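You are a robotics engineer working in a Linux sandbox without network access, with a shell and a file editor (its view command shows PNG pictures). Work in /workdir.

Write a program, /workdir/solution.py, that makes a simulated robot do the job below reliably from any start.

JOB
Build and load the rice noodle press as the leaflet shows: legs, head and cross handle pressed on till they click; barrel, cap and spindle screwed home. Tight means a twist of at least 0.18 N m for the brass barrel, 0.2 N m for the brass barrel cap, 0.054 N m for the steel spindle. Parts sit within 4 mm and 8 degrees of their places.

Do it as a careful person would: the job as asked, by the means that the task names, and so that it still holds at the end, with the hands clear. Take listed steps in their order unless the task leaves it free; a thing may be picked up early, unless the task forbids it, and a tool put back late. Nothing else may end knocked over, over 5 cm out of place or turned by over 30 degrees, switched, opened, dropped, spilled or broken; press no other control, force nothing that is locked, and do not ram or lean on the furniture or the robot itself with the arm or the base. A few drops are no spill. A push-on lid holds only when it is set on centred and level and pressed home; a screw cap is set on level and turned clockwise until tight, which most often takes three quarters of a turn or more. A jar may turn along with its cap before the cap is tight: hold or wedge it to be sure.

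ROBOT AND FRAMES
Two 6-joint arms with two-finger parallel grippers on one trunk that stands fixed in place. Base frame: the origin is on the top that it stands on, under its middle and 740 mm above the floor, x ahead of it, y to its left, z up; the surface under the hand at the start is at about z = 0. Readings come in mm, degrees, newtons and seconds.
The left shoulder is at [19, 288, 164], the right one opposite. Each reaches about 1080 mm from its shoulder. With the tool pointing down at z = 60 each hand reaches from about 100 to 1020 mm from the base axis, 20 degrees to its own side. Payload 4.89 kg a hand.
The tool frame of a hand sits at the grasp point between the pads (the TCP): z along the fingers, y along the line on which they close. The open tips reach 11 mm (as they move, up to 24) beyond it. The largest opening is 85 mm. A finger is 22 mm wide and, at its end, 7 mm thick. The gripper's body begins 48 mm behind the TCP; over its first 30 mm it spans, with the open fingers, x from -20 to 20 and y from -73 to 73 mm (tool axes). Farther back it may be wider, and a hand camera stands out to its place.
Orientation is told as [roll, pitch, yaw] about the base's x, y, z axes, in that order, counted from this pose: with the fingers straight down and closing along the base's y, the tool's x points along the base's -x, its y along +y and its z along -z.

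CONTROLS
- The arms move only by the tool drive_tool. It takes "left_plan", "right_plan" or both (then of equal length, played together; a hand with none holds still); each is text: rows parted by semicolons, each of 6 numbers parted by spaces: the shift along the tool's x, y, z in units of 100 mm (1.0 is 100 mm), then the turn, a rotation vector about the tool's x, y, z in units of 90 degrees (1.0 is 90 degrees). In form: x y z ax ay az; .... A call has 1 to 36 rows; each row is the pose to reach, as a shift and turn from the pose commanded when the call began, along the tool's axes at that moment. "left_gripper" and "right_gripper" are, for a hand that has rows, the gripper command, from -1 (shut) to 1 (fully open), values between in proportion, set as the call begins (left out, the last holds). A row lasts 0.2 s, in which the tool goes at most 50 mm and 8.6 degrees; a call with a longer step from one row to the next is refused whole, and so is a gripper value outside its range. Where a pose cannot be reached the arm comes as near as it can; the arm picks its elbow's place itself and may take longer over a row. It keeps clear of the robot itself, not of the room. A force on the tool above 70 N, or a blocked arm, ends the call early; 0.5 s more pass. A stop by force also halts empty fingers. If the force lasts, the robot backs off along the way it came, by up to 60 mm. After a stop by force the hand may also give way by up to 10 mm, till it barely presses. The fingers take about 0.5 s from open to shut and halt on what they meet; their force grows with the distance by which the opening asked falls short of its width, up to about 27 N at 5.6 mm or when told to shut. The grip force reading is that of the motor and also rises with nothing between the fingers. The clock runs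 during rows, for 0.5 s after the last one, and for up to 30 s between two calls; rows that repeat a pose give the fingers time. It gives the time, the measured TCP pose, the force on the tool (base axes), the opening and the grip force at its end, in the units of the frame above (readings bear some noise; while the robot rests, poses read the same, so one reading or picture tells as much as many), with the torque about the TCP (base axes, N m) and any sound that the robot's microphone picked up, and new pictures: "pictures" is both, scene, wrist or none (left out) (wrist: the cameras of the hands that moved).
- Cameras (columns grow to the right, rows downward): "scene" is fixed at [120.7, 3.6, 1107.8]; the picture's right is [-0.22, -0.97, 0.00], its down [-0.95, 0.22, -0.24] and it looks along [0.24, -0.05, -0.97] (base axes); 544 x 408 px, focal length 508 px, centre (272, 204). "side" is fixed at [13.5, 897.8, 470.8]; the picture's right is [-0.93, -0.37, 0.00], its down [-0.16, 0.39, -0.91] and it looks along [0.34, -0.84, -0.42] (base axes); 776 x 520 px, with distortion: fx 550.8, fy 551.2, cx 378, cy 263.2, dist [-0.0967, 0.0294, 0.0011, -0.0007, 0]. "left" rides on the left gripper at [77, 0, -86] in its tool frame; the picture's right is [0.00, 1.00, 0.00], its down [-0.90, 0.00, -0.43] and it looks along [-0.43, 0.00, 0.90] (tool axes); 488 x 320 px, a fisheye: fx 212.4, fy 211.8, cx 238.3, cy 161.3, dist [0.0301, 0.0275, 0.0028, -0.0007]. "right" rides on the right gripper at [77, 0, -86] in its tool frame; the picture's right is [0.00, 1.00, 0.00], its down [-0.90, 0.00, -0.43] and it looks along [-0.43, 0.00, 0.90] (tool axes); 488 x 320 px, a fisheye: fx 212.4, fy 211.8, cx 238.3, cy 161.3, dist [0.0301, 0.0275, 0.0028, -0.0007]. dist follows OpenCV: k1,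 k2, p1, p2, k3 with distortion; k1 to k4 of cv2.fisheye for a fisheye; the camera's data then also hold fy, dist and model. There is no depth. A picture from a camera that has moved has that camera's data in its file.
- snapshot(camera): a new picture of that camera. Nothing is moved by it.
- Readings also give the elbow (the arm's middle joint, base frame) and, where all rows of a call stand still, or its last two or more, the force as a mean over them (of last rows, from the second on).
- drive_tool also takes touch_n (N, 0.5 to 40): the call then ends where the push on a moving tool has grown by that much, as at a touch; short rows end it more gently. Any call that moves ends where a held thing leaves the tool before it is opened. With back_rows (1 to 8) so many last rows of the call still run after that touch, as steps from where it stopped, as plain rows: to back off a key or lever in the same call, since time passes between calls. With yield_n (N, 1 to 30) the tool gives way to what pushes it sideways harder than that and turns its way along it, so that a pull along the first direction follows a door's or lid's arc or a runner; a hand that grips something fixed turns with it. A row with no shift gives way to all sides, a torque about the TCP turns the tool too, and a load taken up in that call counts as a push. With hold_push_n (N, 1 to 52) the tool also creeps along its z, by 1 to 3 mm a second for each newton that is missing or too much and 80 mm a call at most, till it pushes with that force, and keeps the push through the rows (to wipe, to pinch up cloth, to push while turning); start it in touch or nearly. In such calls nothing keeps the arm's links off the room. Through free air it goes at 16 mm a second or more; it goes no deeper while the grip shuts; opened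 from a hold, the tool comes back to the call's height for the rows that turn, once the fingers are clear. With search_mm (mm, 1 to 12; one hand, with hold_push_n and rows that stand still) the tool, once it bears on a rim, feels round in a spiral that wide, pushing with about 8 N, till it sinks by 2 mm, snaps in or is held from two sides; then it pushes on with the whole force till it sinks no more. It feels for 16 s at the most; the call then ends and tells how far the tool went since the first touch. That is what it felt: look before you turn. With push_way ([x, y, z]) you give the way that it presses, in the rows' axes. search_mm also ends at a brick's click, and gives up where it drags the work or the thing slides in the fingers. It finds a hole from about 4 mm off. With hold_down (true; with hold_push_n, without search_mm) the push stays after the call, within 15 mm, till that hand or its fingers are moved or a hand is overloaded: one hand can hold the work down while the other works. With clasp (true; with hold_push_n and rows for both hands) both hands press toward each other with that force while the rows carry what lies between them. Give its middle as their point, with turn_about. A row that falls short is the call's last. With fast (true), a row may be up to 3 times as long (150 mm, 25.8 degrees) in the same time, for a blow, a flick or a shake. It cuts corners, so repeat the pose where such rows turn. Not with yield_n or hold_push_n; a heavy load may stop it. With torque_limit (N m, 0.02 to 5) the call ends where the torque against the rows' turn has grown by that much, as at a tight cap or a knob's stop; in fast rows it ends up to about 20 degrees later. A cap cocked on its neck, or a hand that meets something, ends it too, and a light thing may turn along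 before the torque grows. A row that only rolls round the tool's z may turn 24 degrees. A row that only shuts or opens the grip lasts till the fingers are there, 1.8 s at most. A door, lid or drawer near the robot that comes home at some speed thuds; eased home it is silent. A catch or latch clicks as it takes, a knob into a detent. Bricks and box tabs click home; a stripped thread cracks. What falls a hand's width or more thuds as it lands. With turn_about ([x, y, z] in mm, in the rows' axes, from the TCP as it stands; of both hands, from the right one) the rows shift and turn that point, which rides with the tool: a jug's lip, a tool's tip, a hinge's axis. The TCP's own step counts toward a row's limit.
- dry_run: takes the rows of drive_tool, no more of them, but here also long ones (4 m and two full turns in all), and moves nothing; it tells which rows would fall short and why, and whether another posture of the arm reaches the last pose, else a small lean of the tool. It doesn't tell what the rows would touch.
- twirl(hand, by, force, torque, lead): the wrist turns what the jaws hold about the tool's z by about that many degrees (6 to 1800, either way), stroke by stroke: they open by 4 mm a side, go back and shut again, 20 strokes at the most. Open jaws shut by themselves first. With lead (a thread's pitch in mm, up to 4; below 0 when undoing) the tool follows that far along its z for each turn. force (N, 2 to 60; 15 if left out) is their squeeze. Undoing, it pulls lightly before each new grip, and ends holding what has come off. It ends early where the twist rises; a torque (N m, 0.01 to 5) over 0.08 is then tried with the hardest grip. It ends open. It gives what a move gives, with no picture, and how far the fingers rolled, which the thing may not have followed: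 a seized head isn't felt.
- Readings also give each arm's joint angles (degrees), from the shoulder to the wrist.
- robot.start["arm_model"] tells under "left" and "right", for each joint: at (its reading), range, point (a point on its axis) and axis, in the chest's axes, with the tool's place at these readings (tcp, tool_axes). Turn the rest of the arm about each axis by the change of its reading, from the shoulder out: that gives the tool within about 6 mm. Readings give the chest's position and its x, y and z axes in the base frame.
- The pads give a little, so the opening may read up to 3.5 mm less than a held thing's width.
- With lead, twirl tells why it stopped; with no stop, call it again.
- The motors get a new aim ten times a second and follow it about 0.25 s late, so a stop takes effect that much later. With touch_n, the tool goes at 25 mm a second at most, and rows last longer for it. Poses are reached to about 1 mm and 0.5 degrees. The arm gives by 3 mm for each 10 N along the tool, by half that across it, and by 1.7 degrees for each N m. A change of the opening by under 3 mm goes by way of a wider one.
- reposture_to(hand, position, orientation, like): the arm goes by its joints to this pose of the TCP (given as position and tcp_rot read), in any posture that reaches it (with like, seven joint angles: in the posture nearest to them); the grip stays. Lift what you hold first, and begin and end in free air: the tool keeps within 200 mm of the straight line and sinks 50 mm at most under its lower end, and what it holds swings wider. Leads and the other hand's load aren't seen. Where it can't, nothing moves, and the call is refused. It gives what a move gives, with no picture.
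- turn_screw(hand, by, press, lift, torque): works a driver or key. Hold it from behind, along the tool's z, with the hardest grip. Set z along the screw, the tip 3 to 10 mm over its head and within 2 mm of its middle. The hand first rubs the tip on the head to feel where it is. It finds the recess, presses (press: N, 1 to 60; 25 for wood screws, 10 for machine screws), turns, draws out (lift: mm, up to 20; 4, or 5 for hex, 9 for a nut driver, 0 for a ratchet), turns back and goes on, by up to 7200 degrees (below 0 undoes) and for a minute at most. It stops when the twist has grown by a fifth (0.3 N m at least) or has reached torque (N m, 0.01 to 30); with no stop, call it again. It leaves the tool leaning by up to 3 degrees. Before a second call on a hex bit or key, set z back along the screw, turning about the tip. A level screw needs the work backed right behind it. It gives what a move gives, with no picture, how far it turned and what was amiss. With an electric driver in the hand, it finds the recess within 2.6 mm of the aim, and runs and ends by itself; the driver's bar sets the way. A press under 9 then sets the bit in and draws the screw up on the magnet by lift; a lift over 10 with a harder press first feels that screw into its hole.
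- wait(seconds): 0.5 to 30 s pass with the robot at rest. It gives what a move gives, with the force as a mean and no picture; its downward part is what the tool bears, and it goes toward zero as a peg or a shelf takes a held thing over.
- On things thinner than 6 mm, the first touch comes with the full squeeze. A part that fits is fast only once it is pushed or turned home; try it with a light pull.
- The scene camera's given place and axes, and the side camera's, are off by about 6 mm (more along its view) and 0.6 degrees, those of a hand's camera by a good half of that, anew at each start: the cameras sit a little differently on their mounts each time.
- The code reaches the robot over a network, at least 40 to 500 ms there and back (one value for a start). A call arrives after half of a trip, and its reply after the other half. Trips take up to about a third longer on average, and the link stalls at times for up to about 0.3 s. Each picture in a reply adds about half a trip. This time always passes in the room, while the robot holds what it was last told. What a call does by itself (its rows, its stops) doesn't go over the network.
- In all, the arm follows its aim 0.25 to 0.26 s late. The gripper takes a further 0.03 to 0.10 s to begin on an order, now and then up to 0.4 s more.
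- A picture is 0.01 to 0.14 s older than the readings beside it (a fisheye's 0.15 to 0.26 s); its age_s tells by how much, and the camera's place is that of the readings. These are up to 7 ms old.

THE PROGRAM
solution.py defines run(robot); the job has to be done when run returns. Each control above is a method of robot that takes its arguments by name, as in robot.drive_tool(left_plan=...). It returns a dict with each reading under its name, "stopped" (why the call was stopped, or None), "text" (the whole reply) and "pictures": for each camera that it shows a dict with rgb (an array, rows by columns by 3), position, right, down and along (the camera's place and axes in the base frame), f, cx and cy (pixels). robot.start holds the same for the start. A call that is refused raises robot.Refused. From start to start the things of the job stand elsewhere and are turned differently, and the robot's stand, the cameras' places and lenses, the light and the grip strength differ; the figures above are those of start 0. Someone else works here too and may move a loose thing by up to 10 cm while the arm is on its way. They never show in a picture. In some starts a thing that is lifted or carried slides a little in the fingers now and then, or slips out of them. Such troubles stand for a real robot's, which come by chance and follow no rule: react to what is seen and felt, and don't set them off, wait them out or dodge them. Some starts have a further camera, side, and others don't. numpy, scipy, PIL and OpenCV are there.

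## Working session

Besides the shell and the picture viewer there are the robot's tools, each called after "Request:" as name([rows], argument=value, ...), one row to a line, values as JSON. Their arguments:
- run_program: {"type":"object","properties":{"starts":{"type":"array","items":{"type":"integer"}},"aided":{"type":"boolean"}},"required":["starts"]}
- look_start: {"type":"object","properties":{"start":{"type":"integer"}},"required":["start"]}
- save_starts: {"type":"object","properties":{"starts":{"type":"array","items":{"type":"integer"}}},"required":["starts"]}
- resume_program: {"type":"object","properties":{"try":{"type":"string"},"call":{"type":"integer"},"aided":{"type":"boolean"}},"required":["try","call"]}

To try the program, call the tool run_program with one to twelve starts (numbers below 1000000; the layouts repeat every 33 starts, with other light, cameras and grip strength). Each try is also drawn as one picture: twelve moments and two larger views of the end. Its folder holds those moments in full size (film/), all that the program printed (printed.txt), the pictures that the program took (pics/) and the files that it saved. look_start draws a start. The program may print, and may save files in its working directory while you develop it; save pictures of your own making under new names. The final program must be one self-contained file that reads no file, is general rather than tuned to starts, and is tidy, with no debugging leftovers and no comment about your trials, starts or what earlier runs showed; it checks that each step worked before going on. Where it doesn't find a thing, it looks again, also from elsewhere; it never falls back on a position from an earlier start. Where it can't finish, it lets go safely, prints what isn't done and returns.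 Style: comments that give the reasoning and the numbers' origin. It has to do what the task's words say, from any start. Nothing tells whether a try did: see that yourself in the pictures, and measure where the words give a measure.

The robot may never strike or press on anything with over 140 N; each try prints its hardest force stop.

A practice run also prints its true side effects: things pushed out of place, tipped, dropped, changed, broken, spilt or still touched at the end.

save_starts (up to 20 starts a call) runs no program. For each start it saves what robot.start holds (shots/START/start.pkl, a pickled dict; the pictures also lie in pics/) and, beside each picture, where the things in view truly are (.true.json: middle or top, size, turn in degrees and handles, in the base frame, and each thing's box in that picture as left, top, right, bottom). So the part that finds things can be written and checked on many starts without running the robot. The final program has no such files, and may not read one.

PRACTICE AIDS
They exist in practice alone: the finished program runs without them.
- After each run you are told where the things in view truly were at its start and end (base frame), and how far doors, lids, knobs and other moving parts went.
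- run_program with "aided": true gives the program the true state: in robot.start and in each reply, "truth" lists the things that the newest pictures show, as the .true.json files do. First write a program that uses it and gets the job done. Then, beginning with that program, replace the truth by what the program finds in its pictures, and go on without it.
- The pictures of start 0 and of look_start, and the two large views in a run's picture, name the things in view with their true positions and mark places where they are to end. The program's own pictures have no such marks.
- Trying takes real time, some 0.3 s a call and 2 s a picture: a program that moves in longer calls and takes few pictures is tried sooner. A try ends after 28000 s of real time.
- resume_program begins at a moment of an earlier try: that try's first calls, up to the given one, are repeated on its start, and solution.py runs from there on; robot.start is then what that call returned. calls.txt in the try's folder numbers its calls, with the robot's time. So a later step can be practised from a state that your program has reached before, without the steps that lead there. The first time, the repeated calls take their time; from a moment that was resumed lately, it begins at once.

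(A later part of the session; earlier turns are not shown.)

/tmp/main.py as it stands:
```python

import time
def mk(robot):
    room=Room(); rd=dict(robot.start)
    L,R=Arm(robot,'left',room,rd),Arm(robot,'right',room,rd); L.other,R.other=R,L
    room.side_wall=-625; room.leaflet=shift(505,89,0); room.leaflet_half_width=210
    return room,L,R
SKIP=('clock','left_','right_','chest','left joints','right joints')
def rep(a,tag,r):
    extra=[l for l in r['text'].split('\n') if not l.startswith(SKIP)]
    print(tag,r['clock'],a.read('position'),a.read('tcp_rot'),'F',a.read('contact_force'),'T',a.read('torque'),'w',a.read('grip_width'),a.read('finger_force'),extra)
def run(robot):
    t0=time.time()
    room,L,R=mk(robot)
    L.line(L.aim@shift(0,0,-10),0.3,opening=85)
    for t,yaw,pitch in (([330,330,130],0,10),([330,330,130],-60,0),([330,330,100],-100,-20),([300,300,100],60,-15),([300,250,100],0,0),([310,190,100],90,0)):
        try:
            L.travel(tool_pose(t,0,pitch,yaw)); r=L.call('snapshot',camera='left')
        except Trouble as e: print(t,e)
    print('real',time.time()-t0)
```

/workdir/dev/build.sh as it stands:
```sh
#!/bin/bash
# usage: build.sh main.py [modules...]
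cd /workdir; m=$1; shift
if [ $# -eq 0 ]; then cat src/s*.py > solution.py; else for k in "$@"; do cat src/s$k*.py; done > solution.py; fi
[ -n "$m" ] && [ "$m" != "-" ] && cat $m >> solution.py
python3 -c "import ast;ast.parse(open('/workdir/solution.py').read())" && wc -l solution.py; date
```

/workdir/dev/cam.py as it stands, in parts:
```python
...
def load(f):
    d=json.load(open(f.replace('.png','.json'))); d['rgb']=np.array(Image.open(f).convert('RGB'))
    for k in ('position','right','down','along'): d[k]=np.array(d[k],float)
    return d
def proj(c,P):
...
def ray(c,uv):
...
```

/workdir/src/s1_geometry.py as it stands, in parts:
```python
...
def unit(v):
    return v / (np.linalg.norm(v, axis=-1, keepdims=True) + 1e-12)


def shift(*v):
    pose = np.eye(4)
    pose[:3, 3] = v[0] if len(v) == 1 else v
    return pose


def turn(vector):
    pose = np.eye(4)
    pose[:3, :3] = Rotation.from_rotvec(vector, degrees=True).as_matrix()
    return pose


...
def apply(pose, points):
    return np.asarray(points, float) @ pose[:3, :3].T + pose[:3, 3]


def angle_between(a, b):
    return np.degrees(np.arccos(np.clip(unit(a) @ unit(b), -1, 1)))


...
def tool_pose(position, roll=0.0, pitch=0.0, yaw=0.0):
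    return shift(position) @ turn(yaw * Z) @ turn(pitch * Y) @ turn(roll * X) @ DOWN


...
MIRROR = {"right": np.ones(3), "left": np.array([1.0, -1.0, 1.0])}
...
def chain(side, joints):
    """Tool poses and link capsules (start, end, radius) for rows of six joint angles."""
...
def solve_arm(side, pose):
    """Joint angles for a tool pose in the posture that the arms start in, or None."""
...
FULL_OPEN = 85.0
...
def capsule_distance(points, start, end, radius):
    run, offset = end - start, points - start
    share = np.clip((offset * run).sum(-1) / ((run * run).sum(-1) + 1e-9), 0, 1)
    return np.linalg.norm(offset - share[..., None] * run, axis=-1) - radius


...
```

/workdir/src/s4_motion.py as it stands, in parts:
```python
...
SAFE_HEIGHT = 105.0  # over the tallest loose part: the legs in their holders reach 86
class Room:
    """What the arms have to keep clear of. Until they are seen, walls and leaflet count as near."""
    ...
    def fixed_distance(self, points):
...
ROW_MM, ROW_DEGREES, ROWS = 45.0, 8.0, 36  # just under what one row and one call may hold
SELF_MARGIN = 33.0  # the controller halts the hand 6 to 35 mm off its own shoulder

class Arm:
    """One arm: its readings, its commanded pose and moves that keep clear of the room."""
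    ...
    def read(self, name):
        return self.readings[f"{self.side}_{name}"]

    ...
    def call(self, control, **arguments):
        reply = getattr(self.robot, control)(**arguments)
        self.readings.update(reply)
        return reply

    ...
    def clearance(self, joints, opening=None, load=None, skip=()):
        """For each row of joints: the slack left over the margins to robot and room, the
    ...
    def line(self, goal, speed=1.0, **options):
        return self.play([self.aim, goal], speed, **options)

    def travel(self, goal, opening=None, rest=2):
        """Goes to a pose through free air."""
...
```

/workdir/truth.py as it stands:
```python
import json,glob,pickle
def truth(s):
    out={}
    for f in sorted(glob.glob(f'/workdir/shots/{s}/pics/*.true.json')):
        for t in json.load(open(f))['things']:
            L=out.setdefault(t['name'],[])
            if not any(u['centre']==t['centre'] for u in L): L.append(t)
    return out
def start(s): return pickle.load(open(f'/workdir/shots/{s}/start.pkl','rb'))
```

View /tmp/m.png

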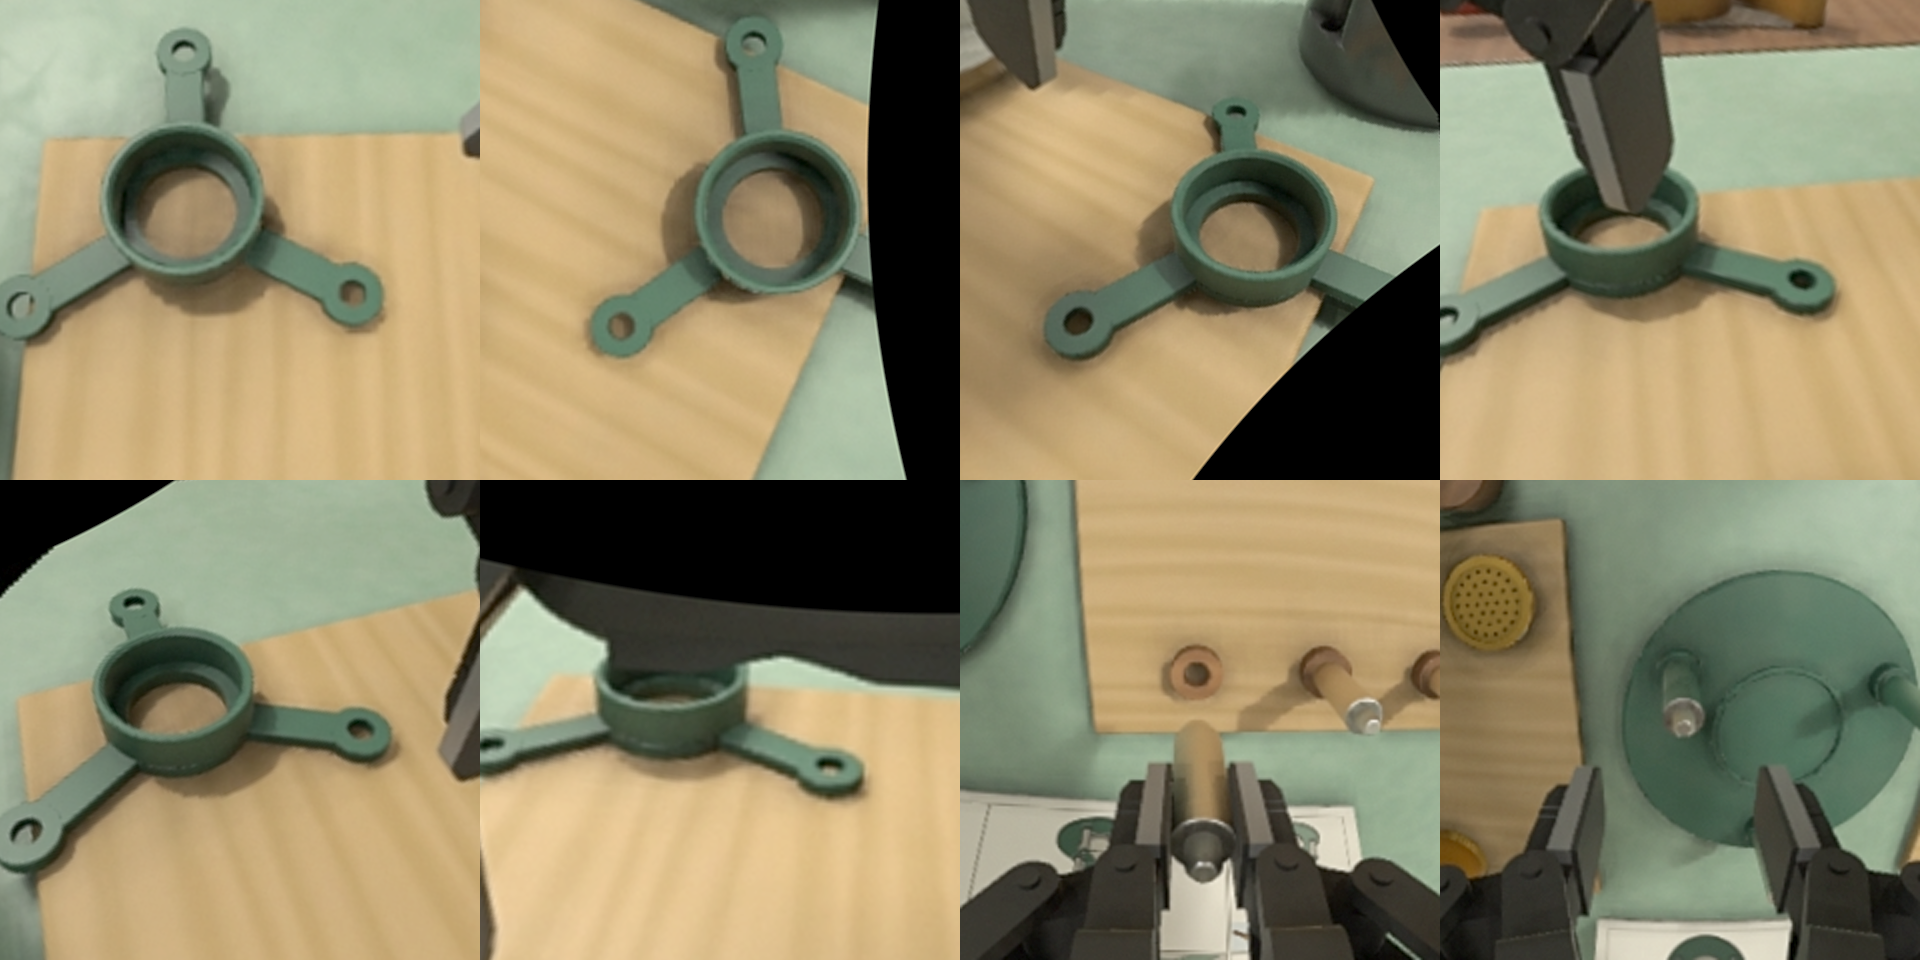

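```bash
cd /workdir; cat >> src/s4_motion.py <<'E'

    def viewpoint(self, target, seen_from=(), distance=205.0):
        """A tool pose near the present one whose camera has a free sight of the target,
        from a direction well apart from those in seen_from. None if there is none."""
        choices = []
        for yaw, pitch in itertools.product(range(0, 360, 20), (0, 15, 30, 45, -15, -30)):
            pose = tool_pose(np.zeros(3), 0, pitch, yaw)
            sight = pose[:3, :3] @ SIGHT
            pose[:3, 3] = target - distance * sight - pose[:3, :3] @ CAMERA_PLACE
            pose[:3, 3] -= sight * max(0, (SAFE_HEIGHT + 15 - pose[2, 3]) / -sight[2])
            joints = solve_arm(self.side, pose)
            if joints is not None:
                apart = min((angle_between(sight, old) for old in seen_from), default=45)
                cost = np.abs(joints - self.joints).max() + 8 * max(0, 36 - apart) + abs(pitch)
                choices.append((cost, pose, joints))
        if not choices:
            return None
        choices.sort(key=lambda choice: choice[0])
        slack, parts, _ = self.clearance(np.array([c[2] for c in choices]), FULL_OPEN)
        for (_, pose, joints), room, apart in zip(choices, slack, parts):
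            sight = np.linspace(apply(pose, CAMERA_PLACE), target, 20)[:-2]
            links = chain(self.side, joints)[1][:4] + chain(self.other.side, self.other.joints)[1]
            hidden = any(capsule_distance(sight, a[0], b[0], r).min() < 10 for a, b, r in links)
            if room > 0 and apart > 20 and not hidden and self.room.fixed_distance(sight).min() > 0:
                return pose
        return None
E
python3 - <<'E'
import re
p='/workdir/src/s4_motion.py'; s=open(p).read()
s=s.replace('''SELF_MARGIN = 33.0''','''CAMERA_PLACE = np.array([77.0, 0.0, -86.0])  # in the tool frame
SIGHT = np.array([-0.31, 0.0, 0.95])  # a line of sight well clear of the fingers
SELF_MARGIN = 33.0''')
open(p,'w').write(s)
E
cat > dev/main_data.py <<'E'
import time,pickle
SURVEY=[((440,-400,260),5,0),((370,-440,220),30,0),((350,-290,220),30,0),((420,-230,250),0,0),((350,-110,220),30,0),((400,-60,250),0,0)]
def run(robot):
    t0=time.time()
    room=Room(); rd=dict(robot.start)
    L,R=Arm(robot,'left',room,rd),Arm(robot,'right',room,rd); L.other,R.other=R,L
    data=[]; known={}
    def snap(a,tag):
        r=a.call('snapshot',camera=a.side)
        data.append(dict(side=a.side,tag=tag,pic=r['pictures'][a.side],tool=a.pose,opening=a.opening,truth=r.get('truth')))
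        for t in r.get('truth') or []: known[t['name']]=t
    for a in (L,R):
        p=a.aim.copy(); p[2,3]=max(p[2,3],305); a.line(p)
    L.travel(tool_pose([420,400,260]))
    for a in (R,L):
        for p,pitch,yaw in SURVEY:
            try: a.travel(tool_pose(np.array(p)*MIRROR[a.side],0,pitch,yaw)); snap(a,'survey')
            except Trouble as e: print(a.side,p,e)
        if 'noodle press leaflet' in known:
            t=known['noodle press leaflet']; room.leaflet=shift(t['centre'][0],t['centre'][1],0)@turn((t['yaw']+90)*Z)@shift(-97,0,0); room.leaflet_half_width=210
        room.side_wall=known['press barrel board']['centre'][1]-360
        b=np.array(known['noodle press base']['centre'])
        for yaw,pitch in ((0,0),(100,10),(-100,-10)):
            try:
                T=tool_pose(b*[1,1,0]+[0,0,135],0,pitch,yaw*MIRROR[a.side][1]+(30 if a is R else -30)); a.travel(T); snap(a,'calib')
            except Trouble as e: print(a.side,'calib',yaw,e)
        for n in (['brass barrel','steel spindle','wooden piston','brass barrel cap','rice dough roll'] if a is R else ['noodle dish','three-armed press head','steel leg']):
            if n not in known: print('unseen',n); continue
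            c=np.array(known[n]['centre']); seen=[]
            for k in range(2):
                T=a.viewpoint(c,seen)
                if T is None: print('no view',n,k); break
                try: a.travel(T)
                except Trouble as e: print(n,e); break
                snap(a,n); seen.append(unit(c-apply(T,CAMERA_PLACE)))
        a.travel(tool_pose(np.array([420,-400,260])*MIRROR[a.side]))
    pickle.dump(data,open('data.pkl','wb'))
    print('real',time.time()-t0)
E
python3 - <<'E'
import sys; sys.path.insert(0,'/workdir')
exec(open('/workdir/src/s1_geometry.py').read()+open('/workdir/src/s4_motion.py').read())
exec(open('/workdir/dev/main_data.py').read())
from truth import *
room=Room(); rd=dict(start(0))
L,R=Arm(None,'left',room,rd),Arm(None,'right',room,rd); L.other,R.other=R,L
rd['left_joint angles']=np.insert(solve_arm('left',tool_pose([420,400,260])),2,0)
for p,pitch,yaw in SURVEY:
    q=solve_arm('right',tool_pose(p,0,pitch,yaw)); print(p,None if q is None else (q.round(),R.clearance(q[None])))
E
dev/build.sh dev/main_data.py 1 4
```

```text
(440, -400, 260) (array([-17., -15., 114.,  95.,  91., -17.]), (array([-1.31495642]), array([440.]), array([104.])))
(370, -440, 220) (array([-21.,  -7., 113.,  78., 100., -18.]), (array([-35.28822869]), array([440.]), array([104.])))
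(350, -290, 220) (array([ -1.,  -7., 113.,  76.,  90.,  -0.]), (array([74.85114198]), array([440.]), array([104.])))
(420, -230, 250) (array([  9., -13., 116., 103.,  90.,   9.]), (array([84.]), array([440.]), array([104.])))
(350, -110, 220) (array([ 22.,   4., 102.,  78.,  79.,  19.]), (array([76.83782924]), array([440.]), array([104.])))
(400, -60, 250) (array([ 31.,  -0., 105., 104.,  90.,  31.]), (array([76.90341572]), array([440.]), array([104.])))
515 solution.py
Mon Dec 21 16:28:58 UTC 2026
```

```bash
cd /workdir; sed -i 's/^SURVEY=.*/SURVEY=[((440,-370,260),5,0),((370,-375,220),30,0),((350,-250,220),30,0),((420,-220,250),0,0),((350,-110,220),30,0),((400,-60,250),0,0)]/' dev/main_data.py; dev/build.sh dev/main_data.py 1 4
```

```text
515 solution.py
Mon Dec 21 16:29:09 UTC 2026
```

Request:
run_program(starts=[41,53,44,49,55,34,40,57], aided=true)

```text
start 41: the program ran to its end; ended at 134 s after 76 calls; force stops 0; side effects: none; picture: runs/011_start41/film.png
truly, at the start (base frame, mm): noodle press base middle [304.0, 22.0, 11.0], turned -90.0 degrees; noodle dish middle [206.0, 186.0, 21.0], turned -174.0 degrees; pierced brass disc middle [212.0, -169.0, 23.0], turned -86.0 degrees; rice dough roll middle [500.0, -304.0, 17.0], turned -108.0 degrees; wooden piston middle [155.0, -295.0, 13.0], turned 17.0 degrees; steel leg middle [407.0, 339.0, 50.0], turned -90.0 degrees; steel leg middle [407.0, 269.0, 50.0], turned -90.0 degrees; steel leg middle [407.0, 199.0, 50.0], turned -90.0 degrees; three-armed press head middle [293.0, 368.0, 24.0], turned -63.0 degrees; brass barrel middle [221.0, -447.0, 25.0], turned -2.0 degrees; brass barrel cap middle [394.0, -169.0, 23.0], turned 17.0 degrees; steel spindle middle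 [444.0, -233.0, 32.0], turned 176.0 degrees; cross handle middle [307.0, -308.0, 27.0], turned -86.0 degrees; noodle press leaflet middle [612.0, 60.0, 133.0], turned -87.0 degrees; press barrel board middle [308.0, -252.0, 17.0], turned -86.0 degrees; press frame board middle [317.0, 289.0, 12.0], turned -90.0 degrees
truly, at the end (base frame, mm): noodle press base middle [304.0, 22.0, 11.0], turned -90.0 degrees; noodle dish middle [206.0, 186.0, 21.0], turned -174.0 degrees; pierced brass disc middle [212.0, -169.0, 23.0], turned -86.0 degrees; rice dough roll middle [500.0, -304.0, 17.0], turned -108.0 degrees; wooden piston middle [155.0, -295.0, 13.0], turned 17.0 degrees; steel leg middle [407.0, 339.0, 50.0], turned -90.0 degrees; steel leg middle [407.0, 269.0, 50.0], turned -90.0 degrees; steel leg middle [407.0, 199.0, 50.0], turned -90.0 degrees; three-armed press head middle [293.0, 368.0, 24.0], turned -63.0 degrees; brass barrel middle [221.0, -447.0, 25.0], turned -2.0 degrees; brass barrel cap middle [394.0, -169.0, 23.0], turned 17.0 degrees; steel spindle middle [444.0, -233.0, 32.0], turned 176.0 degrees; cross handle middle [307.0, -308.0, 27.0], turned -86.0 degrees; press frame board middle [317.0, 289.0, 12.0], turned -90.0 degrees; press barrel board middle [308.0, -252.0, 17.0], turned -86.0 degrees; red tape gun middle [272.0, 718.0, 29.0], turned 0.0 degrees
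real 160.32775330543518

start 53: the program ran to its end; ended at 132 s after 73 calls; force stops 0; side effects: none; picture: runs/011_start53/film.png
truly, at the start (base frame, mm): noodle press base middle [306.0, 35.0, 11.0], turned -85.0 degrees; noodle dish middle [531.0, 394.0, 9.0], turned 169.0 degrees; pierced brass disc middle [256.0, -147.0, 23.0], turned -92.0 degrees; rice dough roll middle [497.0, -257.0, 17.0], turned 24.0 degrees; wooden piston middle [212.0, -361.0, 25.0], turned 118.0 degrees; steel leg middle [437.0, 373.0, 50.0], turned -99.0 degrees; steel leg middle [426.0, 304.0, 50.0], turned -99.0 degrees; steel leg middle [415.0, 235.0, 50.0], turned -99.0 degrees; three-armed press head middle [254.0, 381.0, 24.0], turned -71.0 degrees; brass barrel middle [411.0, -249.0, 46.0], turned 141.0 degrees; brass barrel cap middle [146.0, -126.0, 11.0], turned 113.0 degrees; steel spindle middle [499.0, -372.0, 10.0], turned -133.0 degrees; cross handle middle [335.0, -295.0, 27.0], turned -92.0 degrees; noodle press leaflet middle [620.0, 61.0, 133.0], turned -88.0 degrees; press barrel board middle [342.0, -241.0, 17.0], turned -92.0 degrees; press frame board middle [340.0, 338.0, 12.0], turned -99.0 degrees
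truly, at the end (base frame, mm): noodle press base middle [306.0, 35.0, 11.0], turned -85.0 degrees; noodle dish middle [531.0, 394.0, 9.0], turned 169.0 degrees; pierced brass disc middle [256.0, -147.0, 23.0], turned -92.0 degrees; rice dough roll middle [497.0, -257.0, 17.0], turned 24.0 degrees; wooden piston middle [212.0, -361.0, 25.0], turned 118.0 degrees; steel leg middle [437.0, 373.0, 50.0], turned -99.0 degrees; steel leg middle [426.0, 304.0, 50.0], turned -99.0 degrees; steel leg middle [415.0, 235.0, 50.0], turned -99.0 degrees; three-armed press head middle [254.0, 381.0, 24.0], turned -71.0 degrees; brass barrel middle [411.0, -249.0, 46.0], turned 141.0 degrees; brass barrel cap middle [146.0, -126.0, 11.0], turned 113.0 degrees; steel spindle middle [499.0, -372.0, 10.0], turned -133.0 degrees; cross handle middle [335.0, -295.0, 27.0], turned -92.0 degrees; press frame board middle [340.0, 338.0, 12.0], turned -99.0 degrees; press barrel board middle [342.0, -241.0, 17.0], turned -92.0 degrees; red tape gun middle [272.0, 718.0, 29.0], turned 0.0 degrees
brass barrel cap the right arm is stopped on its way
real 168.28576803207397

start 44: the program ran to its end; ended at 123 s after 76 calls; force stops 0; side effects: none; picture: runs/011_start44/film.png
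truly, at the start (base frame, mm): noodle press base middle [324.0, -144.0, 11.0], turned -87.0 degrees; noodle dish middle [180.0, 48.0, 15.0], turned 21.0 degrees; pierced brass disc middle [238.0, -300.0, 23.0], turned -90.0 degrees; rice dough roll middle [174.0, -406.0, 18.0], turned -85.0 degrees; wooden piston middle [257.0, -513.0, 25.0], turned -126.0 degrees; steel leg middle [416.0, 224.0, 50.0], turned -84.0 degrees; steel leg middle [423.0, 154.0, 50.0], turned -84.0 degrees; steel leg middle [430.0, 85.0, 50.0], turned -84.0 degrees; three-armed press head middle [199.0, 246.0, 25.0], turned -28.0 degrees; brass barrel middle [446.0, -371.0, 46.0], turned -146.0 degrees; brass barrel cap middle [155.0, -314.0, 11.0], turned -99.0 degrees; steel spindle middle [449.0, -285.0, 44.0], turned -156.0 degrees; cross handle middle [323.0, -445.0, 27.0], turned -90.0 degrees; noodle press leaflet middle [611.0, -121.0, 133.0], turned -90.0 degrees; press barrel board middle [328.0, -390.0, 17.0], turned -90.0 degrees; press frame board middle [331.0, 165.0, 12.0], turned -84.0 degrees
truly, at the end (base frame, mm): noodle press base middle [324.0, -144.0, 11.0], turned -87.0 degrees; noodle dish middle [180.0, 48.0, 15.0], turned 21.0 degrees; pierced brass disc middle [238.0, -300.0, 23.0], turned -90.0 degrees; rice dough roll middle [174.0, -406.0, 18.0], turned -85.0 degrees; wooden piston middle [257.0, -513.0, 25.0], turned -126.0 degrees; steel leg middle [416.0, 224.0, 50.0], turned -84.0 degrees; steel leg middle [423.0, 154.0, 50.0], turned -84.0 degrees; steel leg middle [430.0, 85.0, 50.0], turned -84.0 degrees; three-armed press head middle [199.0, 246.0, 25.0], turned -28.0 degrees; brass barrel middle [446.0, -371.0, 46.0], turned -146.0 degrees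; brass barrel cap middle [155.0, -314.0, 11.0], turned -99.0 degrees; steel spindle middle [449.0, -285.0, 44.0], turned -156.0 degrees; cross handle middle [323.0, -445.0, 27.0], turned -90.0 degrees; press barrel board middle [328.0, -390.0, 17.0], turned -90.0 degrees; red tape gun middle [272.0, 568.0, 29.0], turned 0.0 degrees; press frame board middle [331.0, 165.0, 12.0], turned -84.0 degrees
real 151.91939306259155

start 49: the program ran to its end; ended at 122 s after 75 calls; force stops 0; side effects: none; picture: runs/011_start49/film.png
truly, at the start (base frame, mm): noodle press base middle [336.0, -22.0, 11.0], turned -102.0 degrees; noodle dish middle [318.0, 171.0, 21.0], turned -1.0 degrees; pierced brass disc middle [249.0, -211.0, 23.0], turned -89.0 degrees; rice dough roll middle [169.0, -215.0, 17.0], turned 126.0 degrees; wooden piston middle [217.0, -454.0, 13.0], turned 114.0 degrees; steel leg middle [402.0, 322.0, 50.0], turned -86.0 degrees; steel leg middle [407.0, 252.0, 50.0], turned -86.0 degrees; steel leg middle [412.0, 182.0, 50.0], turned -86.0 degrees; three-armed press head middle [218.0, 368.0, 24.0], turned 119.0 degrees; brass barrel middle [500.0, -384.0, 39.0], turned -38.0 degrees; brass barrel cap middle [397.0, -244.0, 23.0], turned -105.0 degrees; steel spindle middle [416.0, -183.0, 44.0], turned 177.0 degrees; cross handle middle [337.0, -355.0, 27.0], turned -89.0 degrees; noodle press leaflet middle [602.0, -15.0, 133.0], turned -90.0 degrees; press barrel board middle [341.0, -300.0, 17.0], turned -89.0 degrees
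truly, at the end (base frame, mm): noodle press base middle [336.0, -22.0, 11.0], turned -102.0 degrees; noodle dish middle [318.0, 171.0, 21.0], turned -1.0 degrees; pierced brass disc middle [249.0, -211.0, 23.0], turned -89.0 degrees; rice dough roll middle [169.0, -215.0, 17.0], turned 126.0 degrees; wooden piston middle [217.0, -454.0, 13.0], turned 114.0 degrees; steel leg middle [402.0, 322.0, 50.0], turned -86.0 degrees; steel leg middle [407.0, 252.0, 50.0], turned -86.0 degrees; steel leg middle [412.0, 182.0, 50.0], turned -86.0 degrees; three-armed press head middle [218.0, 368.0, 24.0], turned 119.0 degrees; brass barrel middle [500.0, -384.0, 39.0], turned -38.0 degrees; brass barrel cap middle [397.0, -244.0, 23.0], turned -105.0 degrees; steel spindle middle [416.0, -183.0, 44.0], turned 177.0 degrees; cross handle middle [337.0, -355.0, 27.0], turned -89.0 degrees; press barrel board middle [341.0, -300.0, 17.0], turned -89.0 degrees; press frame board middle [316.0, 266.0, 12.0], turned -86.0 degrees; red tape gun middle [271.0, 668.0, 29.0], turned 0.0 degrees
real 154.876811504364

start 55: the program ran to its end; ended at 120 s after 75 calls; force stops 0; side effects: none; picture: runs/011_start55/film.png
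truly, at the start (base frame, mm): noodle press base middle [319.0, -76.0, 11.0], turned -83.0 degrees; noodle dish middle [331.0, 140.0, 21.0], turned 77.0 degrees; pierced brass disc middle [234.0, -264.0, 23.0], turned -82.0 degrees; rice dough roll middle [251.0, -392.0, 29.0], turned 29.0 degrees; wooden piston middle [211.0, -463.0, 22.0], turned -61.0 degrees; steel leg middle [421.0, 275.0, 50.0], turned -97.0 degrees; steel leg middle [413.0, 206.0, 50.0], turned -97.0 degrees; steel leg middle [404.0, 136.0, 50.0], turned -97.0 degrees; three-armed press head middle [468.0, 385.0, 20.0], turned -20.0 degrees; brass barrel middle [138.0, -297.0, 34.0], turned -100.0 degrees; brass barrel cap middle [493.0, -431.0, 19.0], turned 146.0 degrees; steel spindle middle [391.0, -392.0, 44.0], turned -18.0 degrees; cross handle middle [338.0, -396.0, 27.0], turned -82.0 degrees; noodle press leaflet middle [630.0, -96.0, 133.0], turned -85.0 degrees; press barrel board middle [335.0, -341.0, 17.0], turned -82.0 degrees; press frame board middle [326.0, 237.0, 12.0], turned -97.0 degrees
truly, at the end (base frame, mm): noodle press base middle [319.0, -76.0, 11.0], turned -83.0 degrees; noodle dish middle [331.0, 140.0, 21.0], turned 77.0 degrees; pierced brass disc middle [234.0, -264.0, 23.0], turned -82.0 degrees; rice dough roll middle [251.0, -392.0, 29.0], turned 29.0 degrees; wooden piston middle [211.0, -463.0, 22.0], turned -61.0 degrees; steel leg middle [421.0, 275.0, 50.0], turned -97.0 degrees; steel leg middle [413.0, 206.0, 50.0], turned -97.0 degrees; steel leg middle [404.0, 136.0, 50.0], turned -97.0 degrees; three-armed press head middle [468.0, 385.0, 20.0], turned -20.0 degrees; brass barrel middle [138.0, -297.0, 34.0], turned -100.0 degrees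; brass barrel cap middle [493.0, -431.0, 19.0], turned 146.0 degrees; steel spindle middle [391.0, -392.0, 44.0], turned -18.0 degrees; cross handle middle [338.0, -396.0, 27.0], turned -82.0 degrees; press barrel board middle [335.0, -341.0, 17.0], turned -82.0 degrees; press frame board middle [326.0, 237.0, 12.0], turned -97.0 degrees; red tape gun middle [271.0, 618.0, 29.0], turned 0.0 degrees
real 156.410799741745

start 34: the program ran to its end; ended at 127 s after 76 calls; force stops 0; side effects: none; picture: runs/011_start34/film.png
truly, at the start (base frame, mm): noodle press base middle [312.0, -130.0, 11.0], turned -81.0 degrees; noodle dish middle [333.0, 71.0, 21.0], turned -54.0 degrees; pierced brass disc middle [238.0, -300.0, 23.0], turned -90.0 degrees; rice dough roll middle [179.0, -369.0, 17.0], turned -176.0 degrees; wooden piston middle [189.0, -481.0, 21.0], turned 35.0 degrees; steel leg middle [427.0, 215.0, 50.0], turned -91.0 degrees; steel leg middle [426.0, 145.0, 50.0], turned -91.0 degrees; steel leg middle [425.0, 75.0, 50.0], turned -91.0 degrees; three-armed press head middle [170.0, 89.0, 17.0], turned -173.0 degrees; brass barrel middle [392.0, -502.0, 46.0], turned 102.0 degrees; brass barrel cap middle [412.0, -337.0, 23.0], turned -115.0 degrees; steel spindle middle [464.0, -506.0, 32.0], turned -32.0 degrees; cross handle middle [323.0, -445.0, 27.0], turned -90.0 degrees; noodle press leaflet middle [614.0, -111.0, 133.0], turned -92.0 degrees; press barrel board middle [328.0, -390.0, 17.0], turned -90.0 degrees; press frame board middle [336.0, 166.0, 12.0], turned -91.0 degrees
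truly, at the end (base frame, mm): noodle press base middle [312.0, -130.0, 11.0], turned -81.0 degrees; noodle dish middle [333.0, 71.0, 21.0], turned -54.0 degrees; pierced brass disc middle [238.0, -300.0, 23.0], turned -90.0 degrees; rice dough roll middle [179.0, -369.0, 17.0], turned -176.0 degrees; wooden piston middle [189.0, -481.0, 21.0], turned 35.0 degrees; steel leg middle [427.0, 215.0, 50.0], turned -91.0 degrees; steel leg middle [426.0, 145.0, 50.0], turned -91.0 degrees; steel leg middle [425.0, 75.0, 50.0], turned -91.0 degrees; three-armed press head middle [170.0, 89.0, 17.0], turned -173.0 degrees; brass barrel middle [392.0, -502.0, 46.0], turned 102.0 degrees; brass barrel cap middle [412.0, -337.0, 23.0], turned -115.0 degrees; steel spindle middle [464.0, -506.0, 32.0], turned -32.0 degrees; cross handle middle [323.0, -445.0, 27.0], turned -90.0 degrees; press barrel board middle [328.0, -390.0, 17.0], turned -90.0 degrees; red tape gun middle [271.0, 568.0, 29.0], turned 0.0 degrees; press frame board middle [336.0, 166.0, 12.0], turned -91.0 degrees
real 163.12941145896912

start 40: the program ran to its end; ended at 138 s after 71 calls; force stops 0; side effects: none; picture: runs/011_start40/film.png
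truly, at the start (base frame, mm): noodle press base middle [275.0, 28.0, 11.0], turned -97.0 degrees; noodle dish middle [90.0, 225.0, 9.0], turned -95.0 degrees; pierced brass disc middle [193.0, -171.0, 23.0], turned -83.0 degrees; rice dough roll middle [403.0, -224.0, 29.0], turned 148.0 degrees; wooden piston middle [257.0, -169.0, 25.0], turned 86.0 degrees; steel leg middle [375.0, 358.0, 50.0], turned -91.0 degrees; steel leg middle [374.0, 288.0, 50.0], turned -91.0 degrees; steel leg middle [373.0, 218.0, 50.0], turned -91.0 degrees; three-armed press head middle [278.0, 471.0, 24.0], turned 3.0 degrees; brass barrel middle [91.0, -302.0, 34.0], turned -92.0 degrees; brass barrel cap middle [100.0, -148.0, 11.0], turned -92.0 degrees; steel spindle middle [336.0, -263.0, 44.0], turned -7.0 degrees; cross handle middle [295.0, -304.0, 27.0], turned -83.0 degrees; noodle press leaflet middle [569.0, 27.0, 133.0], turned -88.0 degrees; press barrel board middle [293.0, -249.0, 17.0], turned -83.0 degrees
truly, at the end (base frame, mm): noodle press base middle [275.0, 28.0, 11.0], turned -97.0 degrees; noodle dish middle [90.0, 225.0, 9.0], turned -95.0 degrees; pierced brass disc middle [193.0, -171.0, 23.0], turned -83.0 degrees; rice dough roll middle [403.0, -224.0, 29.0], turned 148.0 degrees; wooden piston middle [257.0, -169.0, 25.0], turned 86.0 degrees; steel leg middle [375.0, 358.0, 50.0], turned -91.0 degrees; steel leg middle [374.0, 288.0, 50.0], turned -91.0 degrees; steel leg middle [373.0, 218.0, 50.0], turned -91.0 degrees; three-armed press head middle [278.0, 471.0, 24.0], turned 3.0 degrees; brass barrel middle [91.0, -302.0, 34.0], turned -92.0 degrees; brass barrel cap middle [100.0, -148.0, 11.0], turned -92.0 degrees; steel spindle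 middle [336.0, -263.0, 44.0], turned -7.0 degrees; cross handle middle [295.0, -304.0, 27.0], turned -83.0 degrees; press frame board middle [284.0, 309.0, 12.0], turned -91.0 degrees; press barrel board middle [293.0, -249.0, 17.0], turned -83.0 degrees; red tape gun middle [222.0, 718.0, 29.0], turned 0.0 degrees
brass barrel the right arm is stopped on its way
brass barrel cap the right arm is stopped on its way
real 161.43261051177979

start 57: the program ran to its end; ended at 126 s after 75 calls; force stops 0; side effects: none; picture: runs/011_start57/film.png
truly, at the start (base frame, mm): noodle press base middle [339.0, 20.0, 11.0], turned -84.0 degrees; noodle dish middle [219.0, 230.0, 21.0], turned 18.0 degrees; pierced brass disc middle [238.0, -150.0, 23.0], turned -90.0 degrees; rice dough roll middle [250.0, -354.0, 29.0], turned -163.0 degrees; wooden piston middle [165.0, -288.0, 13.0], turned -48.0 degrees; steel leg middle [420.0, 379.0, 50.0], turned -91.0 degrees; steel leg middle [419.0, 309.0, 50.0], turned -91.0 degrees; steel leg middle [418.0, 239.0, 50.0], turned -91.0 degrees; three-armed press head middle [212.0, 410.0, 26.0], turned -63.0 degrees; brass barrel middle [401.0, -431.0, 25.0], turned -2.0 degrees; brass barrel cap middle [453.0, -153.0, 23.0], turned -143.0 degrees; steel spindle middle [161.0, -218.0, 32.0], turned -154.0 degrees; cross handle middle [323.0, -295.0, 27.0], turned -90.0 degrees; noodle press leaflet middle [636.0, -90.0, 133.0], turned -92.0 degrees; press barrel board middle [328.0, -240.0, 17.0], turned -90.0 degrees
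truly, at the end (base frame, mm): noodle press base middle [339.0, 20.0, 11.0], turned -84.0 degrees; noodle dish middle [219.0, 230.0, 21.0], turned 18.0 degrees; pierced brass disc middle [238.0, -150.0, 23.0], turned -90.0 degrees; rice dough roll middle [250.0, -354.0, 29.0], turned -163.0 degrees; wooden piston middle [165.0, -288.0, 13.0], turned -48.0 degrees; steel leg middle [420.0, 379.0, 50.0], turned -91.0 degrees; steel leg middle [419.0, 309.0, 50.0], turned -91.0 degrees; steel leg middle [418.0, 239.0, 50.0], turned -91.0 degrees; three-armed press head middle [212.0, 410.0, 26.0], turned -63.0 degrees; brass barrel middle [401.0, -431.0, 25.0], turned -2.0 degrees; brass barrel cap middle [453.0, -153.0, 23.0], turned -143.0 degrees; steel spindle middle [161.0, -218.0, 32.0], turned -154.0 degrees; cross handle middle [323.0, -295.0, 27.0], turned -90.0 degrees; press frame board middle [329.0, 330.0, 12.0], turned -91.0 degrees; press barrel board middle [328.0, -240.0, 17.0], turned -90.0 degrees; noodle press leaflet middle [636.0, -90.0, 133.0], turned -92.0 degrees
steel spindle the right arm is stopped on its way
three-armed press head the left arm is stopped on its way
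real 152.2376561164856
```

```bash
cd /workdir
python3 - <<'E'
import pickle,numpy as np,cv2
from PIL import Image
ims=[]
for s,idx in ((41,(0,1,2,3)),(44,(0,1,4,5)),(55,(1,19,20,23)),(57,(0,1,6,22))):
    D=pickle.load(open(f'/workdir/runs/011_start{s}/data.pkl','rb'))
    ims.append(np.hstack([D[i]['pic']['rgb'] for i in idx]))
Image.fromarray(np.vstack(ims)).save('/tmp/m.png')
print([(d['side'][0],d['tag']) for d in D]); print({k:v for k,v in D[0]['pic'].items() if k!='rgb'})
E
```

```text
[('r', 'survey'), ('r', 'survey'), ('r', 'survey'), ('r', 'survey'), ('r', 'survey'), ('r', 'survey'), ('r', 'calib'), ('r', 'calib'), ('r', 'calib'), ('r', 'brass barrel'), ('r', 'brass barrel'), ('r', 'steel spindle'), ('r', 'wooden piston'), ('r', 'wooden piston'), ('r', 'brass barrel cap'), ('r', 'brass barrel cap'), ('r', 'rice dough roll'), ('r', 'rice dough roll'), ('l', 'survey'), ('l', 'survey'), ('l', 'survey'), ('l', 'survey'), ('l', 'survey'), ('l', 'survey'), ('l', 'calib'), ('l', 'calib'), ('l', 'calib'), ('l', 'noodle dish'), ('l', 'noodle dish'), ('l', 'three-armed press head'), ('l', 'steel leg'), ('l', 'steel leg')]
{'position': array([ 372.3, -369.8,  353.4]), 'right': array([ 0.0011,  1.    , -0.0035]), 'down': array([9.366e-01, 1.000e-04, 3.506e-01]), 'along': array([ 0.3506, -0.0037, -0.9366]), 'f': 212.4, 'cx': 238.3, 'cy': 161.3, 'fy': 211.8, 'dist': array([ 0.0301,  0.0275,  0.0028, -0.0007]), 'model': 'fisheye', 'age_s': 0.176}
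```

View /tmp/m.png

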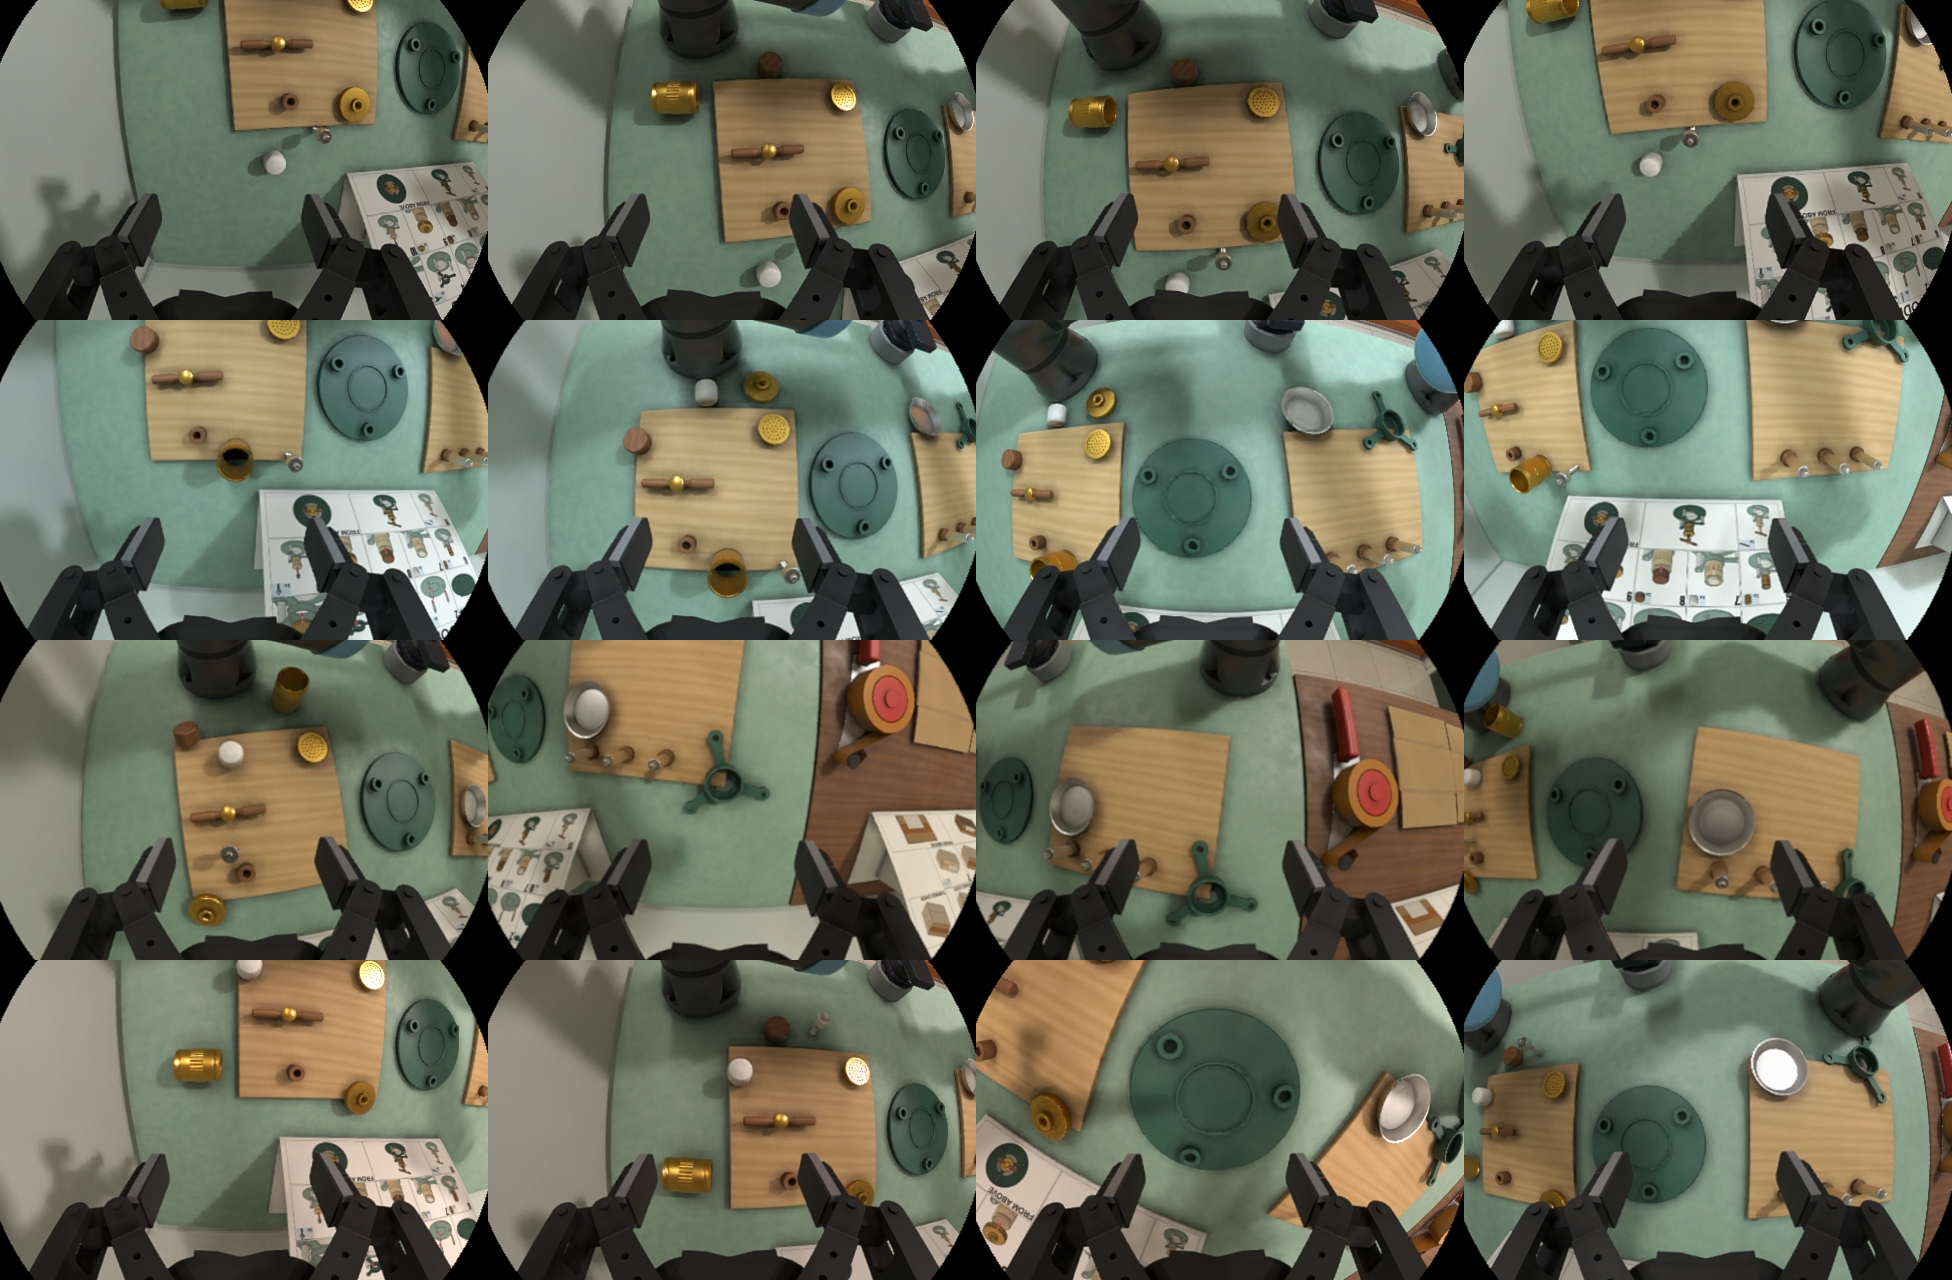

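```bash
cd /workdir; cat > dev/colors.py <<'E'
import pickle,numpy as np,cv2,sys
sys.path.insert(0,'/workdir/dev'); sys.path.insert(0,'/workdir')
from cam import *; from truth import truth
from PIL import Image
rng=np.random.default_rng(0)
def disc(c,r0,r1,z,n=60):
    a=rng.uniform(0,6.283,n); r=rng.uniform(r0,r1,n)
    return np.stack([c[0]+r*np.cos(a),c[1]+r*np.sin(a),0*r+z],-1)
S={}
for s in (41,53,44,49,55,34,40,57):
    D=pickle.load(open(f'/workdir/runs/011_start{s}/data.pkl','rb')); T=truth(s%33)
    g=lambda n:T[n][0]
    tabs=[]
    for d in D:
        c=d['pic']; L=np.log(cv2.GaussianBlur(c['rgb'].astype('float32'),(0,0),0.8)+6)
        F=np.dstack([L[...,0]-L[...,1],L[...,2]-L[...,1],L[...,1]])
        # table colour: mode
        v,u=np.mgrid[0:190,0:488]; r=ray(c,np.dstack([u,v])); P=c['position']+r*(c['position'][2]/np.maximum(-r[...,2],1e-3))[...,None]
        m=(P[...,0]>0)&(P[...,0]<650)&(abs(P[...,1])<480)&(F[:190,:,2]>3.8)&(F[:190,:,0]<-0.05)
        f=F[:190][m]; f=f[f[:,2]>np.percentile(f[:,2],45)]
        t=np.median(f,0); tabs.append(t)
        F=F-t
        pts={}
        b=g('noodle press base'); pts['base']=disc(b['centre'],0,85,11)
        for n,k,r0,r1 in (('noodle dish','dish',0,40),('pierced brass disc','disc',0,21),('rice dough roll','dough',0,12),('wooden piston','piston',0,15),('brass barrel cap','cap',12,25),('steel spindle','spindle',0,8)):
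            t=g(n)
            if t['tilt']==0: pts[k]=disc(t['centre'],r0,r1,t['foot_top_z'][1]-{'cap':8,'spindle':9,'dish':8}.get(k,0))
        t=g('brass barrel'); pts['barrel']=disc(t['centre'],0,15,t['centre'][2])
        t=g('press barrel board'); pts['board']=disc(t['centre'],30,110,12)
        for k,P in pts.items():
            if np.linalg.norm(P[0]-c['position'])>450: continue
            uv=proj(c,P).round().astype(int); ok=(uv[:,0]>30)&(uv[:,0]<450)&(uv[:,1]>=0)&(uv[:,1]<190)
            S.setdefault(k,[]).append(F[uv[ok,1],uv[ok,0]])
        S.setdefault('table',[]).append((F[:190][m])[::300])
    tabs=np.array(tabs); h=len([d for d in D if d['side']=='right'])
    print(s,'right',tabs[:h].mean(0).round(2),tabs[:h].std(0).round(2),'left',tabs[h:].mean(0).round(2),tabs[h:].std(0).round(2))
W=np.full((700,1600,3),255,np.uint8)
cols=dict(base=(0,90,0),table=(120,220,120),dish=(0,0,255),disc=(255,200,0),dough=(0,200,255),piston=(150,0,0),cap=(255,120,0),spindle=(200,0,200),barrel=(130,130,0),board=(0,0,0))
for k in ('table','board','base','dish','disc','cap','barrel','dough','piston','spindle'):
    f=np.vstack(S[k]); print(k,len(f),np.percentile(f,[10,50,90],axis=0).T.round(2).tolist())
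    f=f[rng.permutation(len(f))[:2500]]
    for a,b,l in f:
        cv2.circle(W,(int(250+a*500),int(150-b*400)),1,cols[k],-1)
        cv2.circle(W,(int(1050+a*500),int(200-l*300)),1,cols[k],-1)
for i,(k,c) in enumerate(cols.items()): cv2.putText(W,k,(10,400+i*22),0,0.6,c,2)
W[150,:800]=150; W[:,250]=150; W[200,800:]=150; W[:,1050]=150
Image.fromarray(W).save('/tmp/m.png')
E
python3 dev/colors.py
```

```text
41 right [-0.17 -0.16  4.8 ] [0.01 0.01 0.09] left [-0.2  -0.13  4.97] [0.01 0.01 0.14]
53 right [-0.13 -0.17  4.85] [0.01 0.01 0.05] left [-0.16 -0.12  4.93] [0.01 0.01 0.07]
44 right [-0.23 -0.09  5.06] [0.01 0.01 0.09] left [-0.21 -0.08  5.03] [0.01 0.01 0.11]
49 right [-0.15 -0.2   4.88] [0.01 0.01 0.09] left [-0.16 -0.16  4.94] [0.01 0.01 0.1 ]
55 right [-0.14 -0.19  4.76] [0.01 0.01 0.09] left [-0.14 -0.19  4.87] [0.01 0.01 0.11]
34 right [-0.16 -0.16  5.03] [0.01 0.01 0.08] left [-0.16 -0.17  5.05] [0.01 0.01 0.15]
40 right [-0.19 -0.14  5.05] [0.01 0.   0.05] left [-0.18 -0.17  4.96] [0.01 0.01 0.11]
57 right [-0.1  -0.17  4.95] [0.   0.   0.06] left [-0.15 -0.14  4.88] [0.01 0.01 0.08]
table 37651 [[-0.14, -0.0, 0.03], [-0.04, -0.01, 0.02], [-0.65, -0.13, 0.11]]
board 5465 [[0.34, 0.37, 0.42], [-0.28, -0.22, -0.18], [-0.53, -0.04, 0.12]]
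base 7699 [[-0.23, -0.16, -0.06], [-0.05, -0.02, 0.03], [-0.82, -0.55, -0.25]]
dish 4666 [[0.16, 0.18, 0.2], [0.04, 0.07, 0.13], [-0.48, -0.08, 0.54]]
disc 5976 [[0.24, 0.41, 0.44], [-0.79, -0.68, -0.41], [-0.6, -0.21, 0.47]]
cap 3919 [[0.35, 0.43, 0.49], [-0.93, -0.74, -0.51], [-0.9, -0.51, 0.13]]
barrel 2954 [[0.32, 0.43, 0.58], [-1.19, -0.84, -0.25], [-2.08, -0.54, -0.25]]
dough 3941 [[0.17, 0.19, 0.2], [0.04, 0.09, 0.1], [-0.09, 0.3, 0.44]]
piston 3018 [[0.43, 0.49, 0.52], [-0.26, -0.21, -0.1], [-0.95, -0.51, -0.3]]
spindle 3491 [[0.16, 0.2, 0.24], [-0.01, 0.03, 0.08], [-0.54, -0.26, 0.04]]
```

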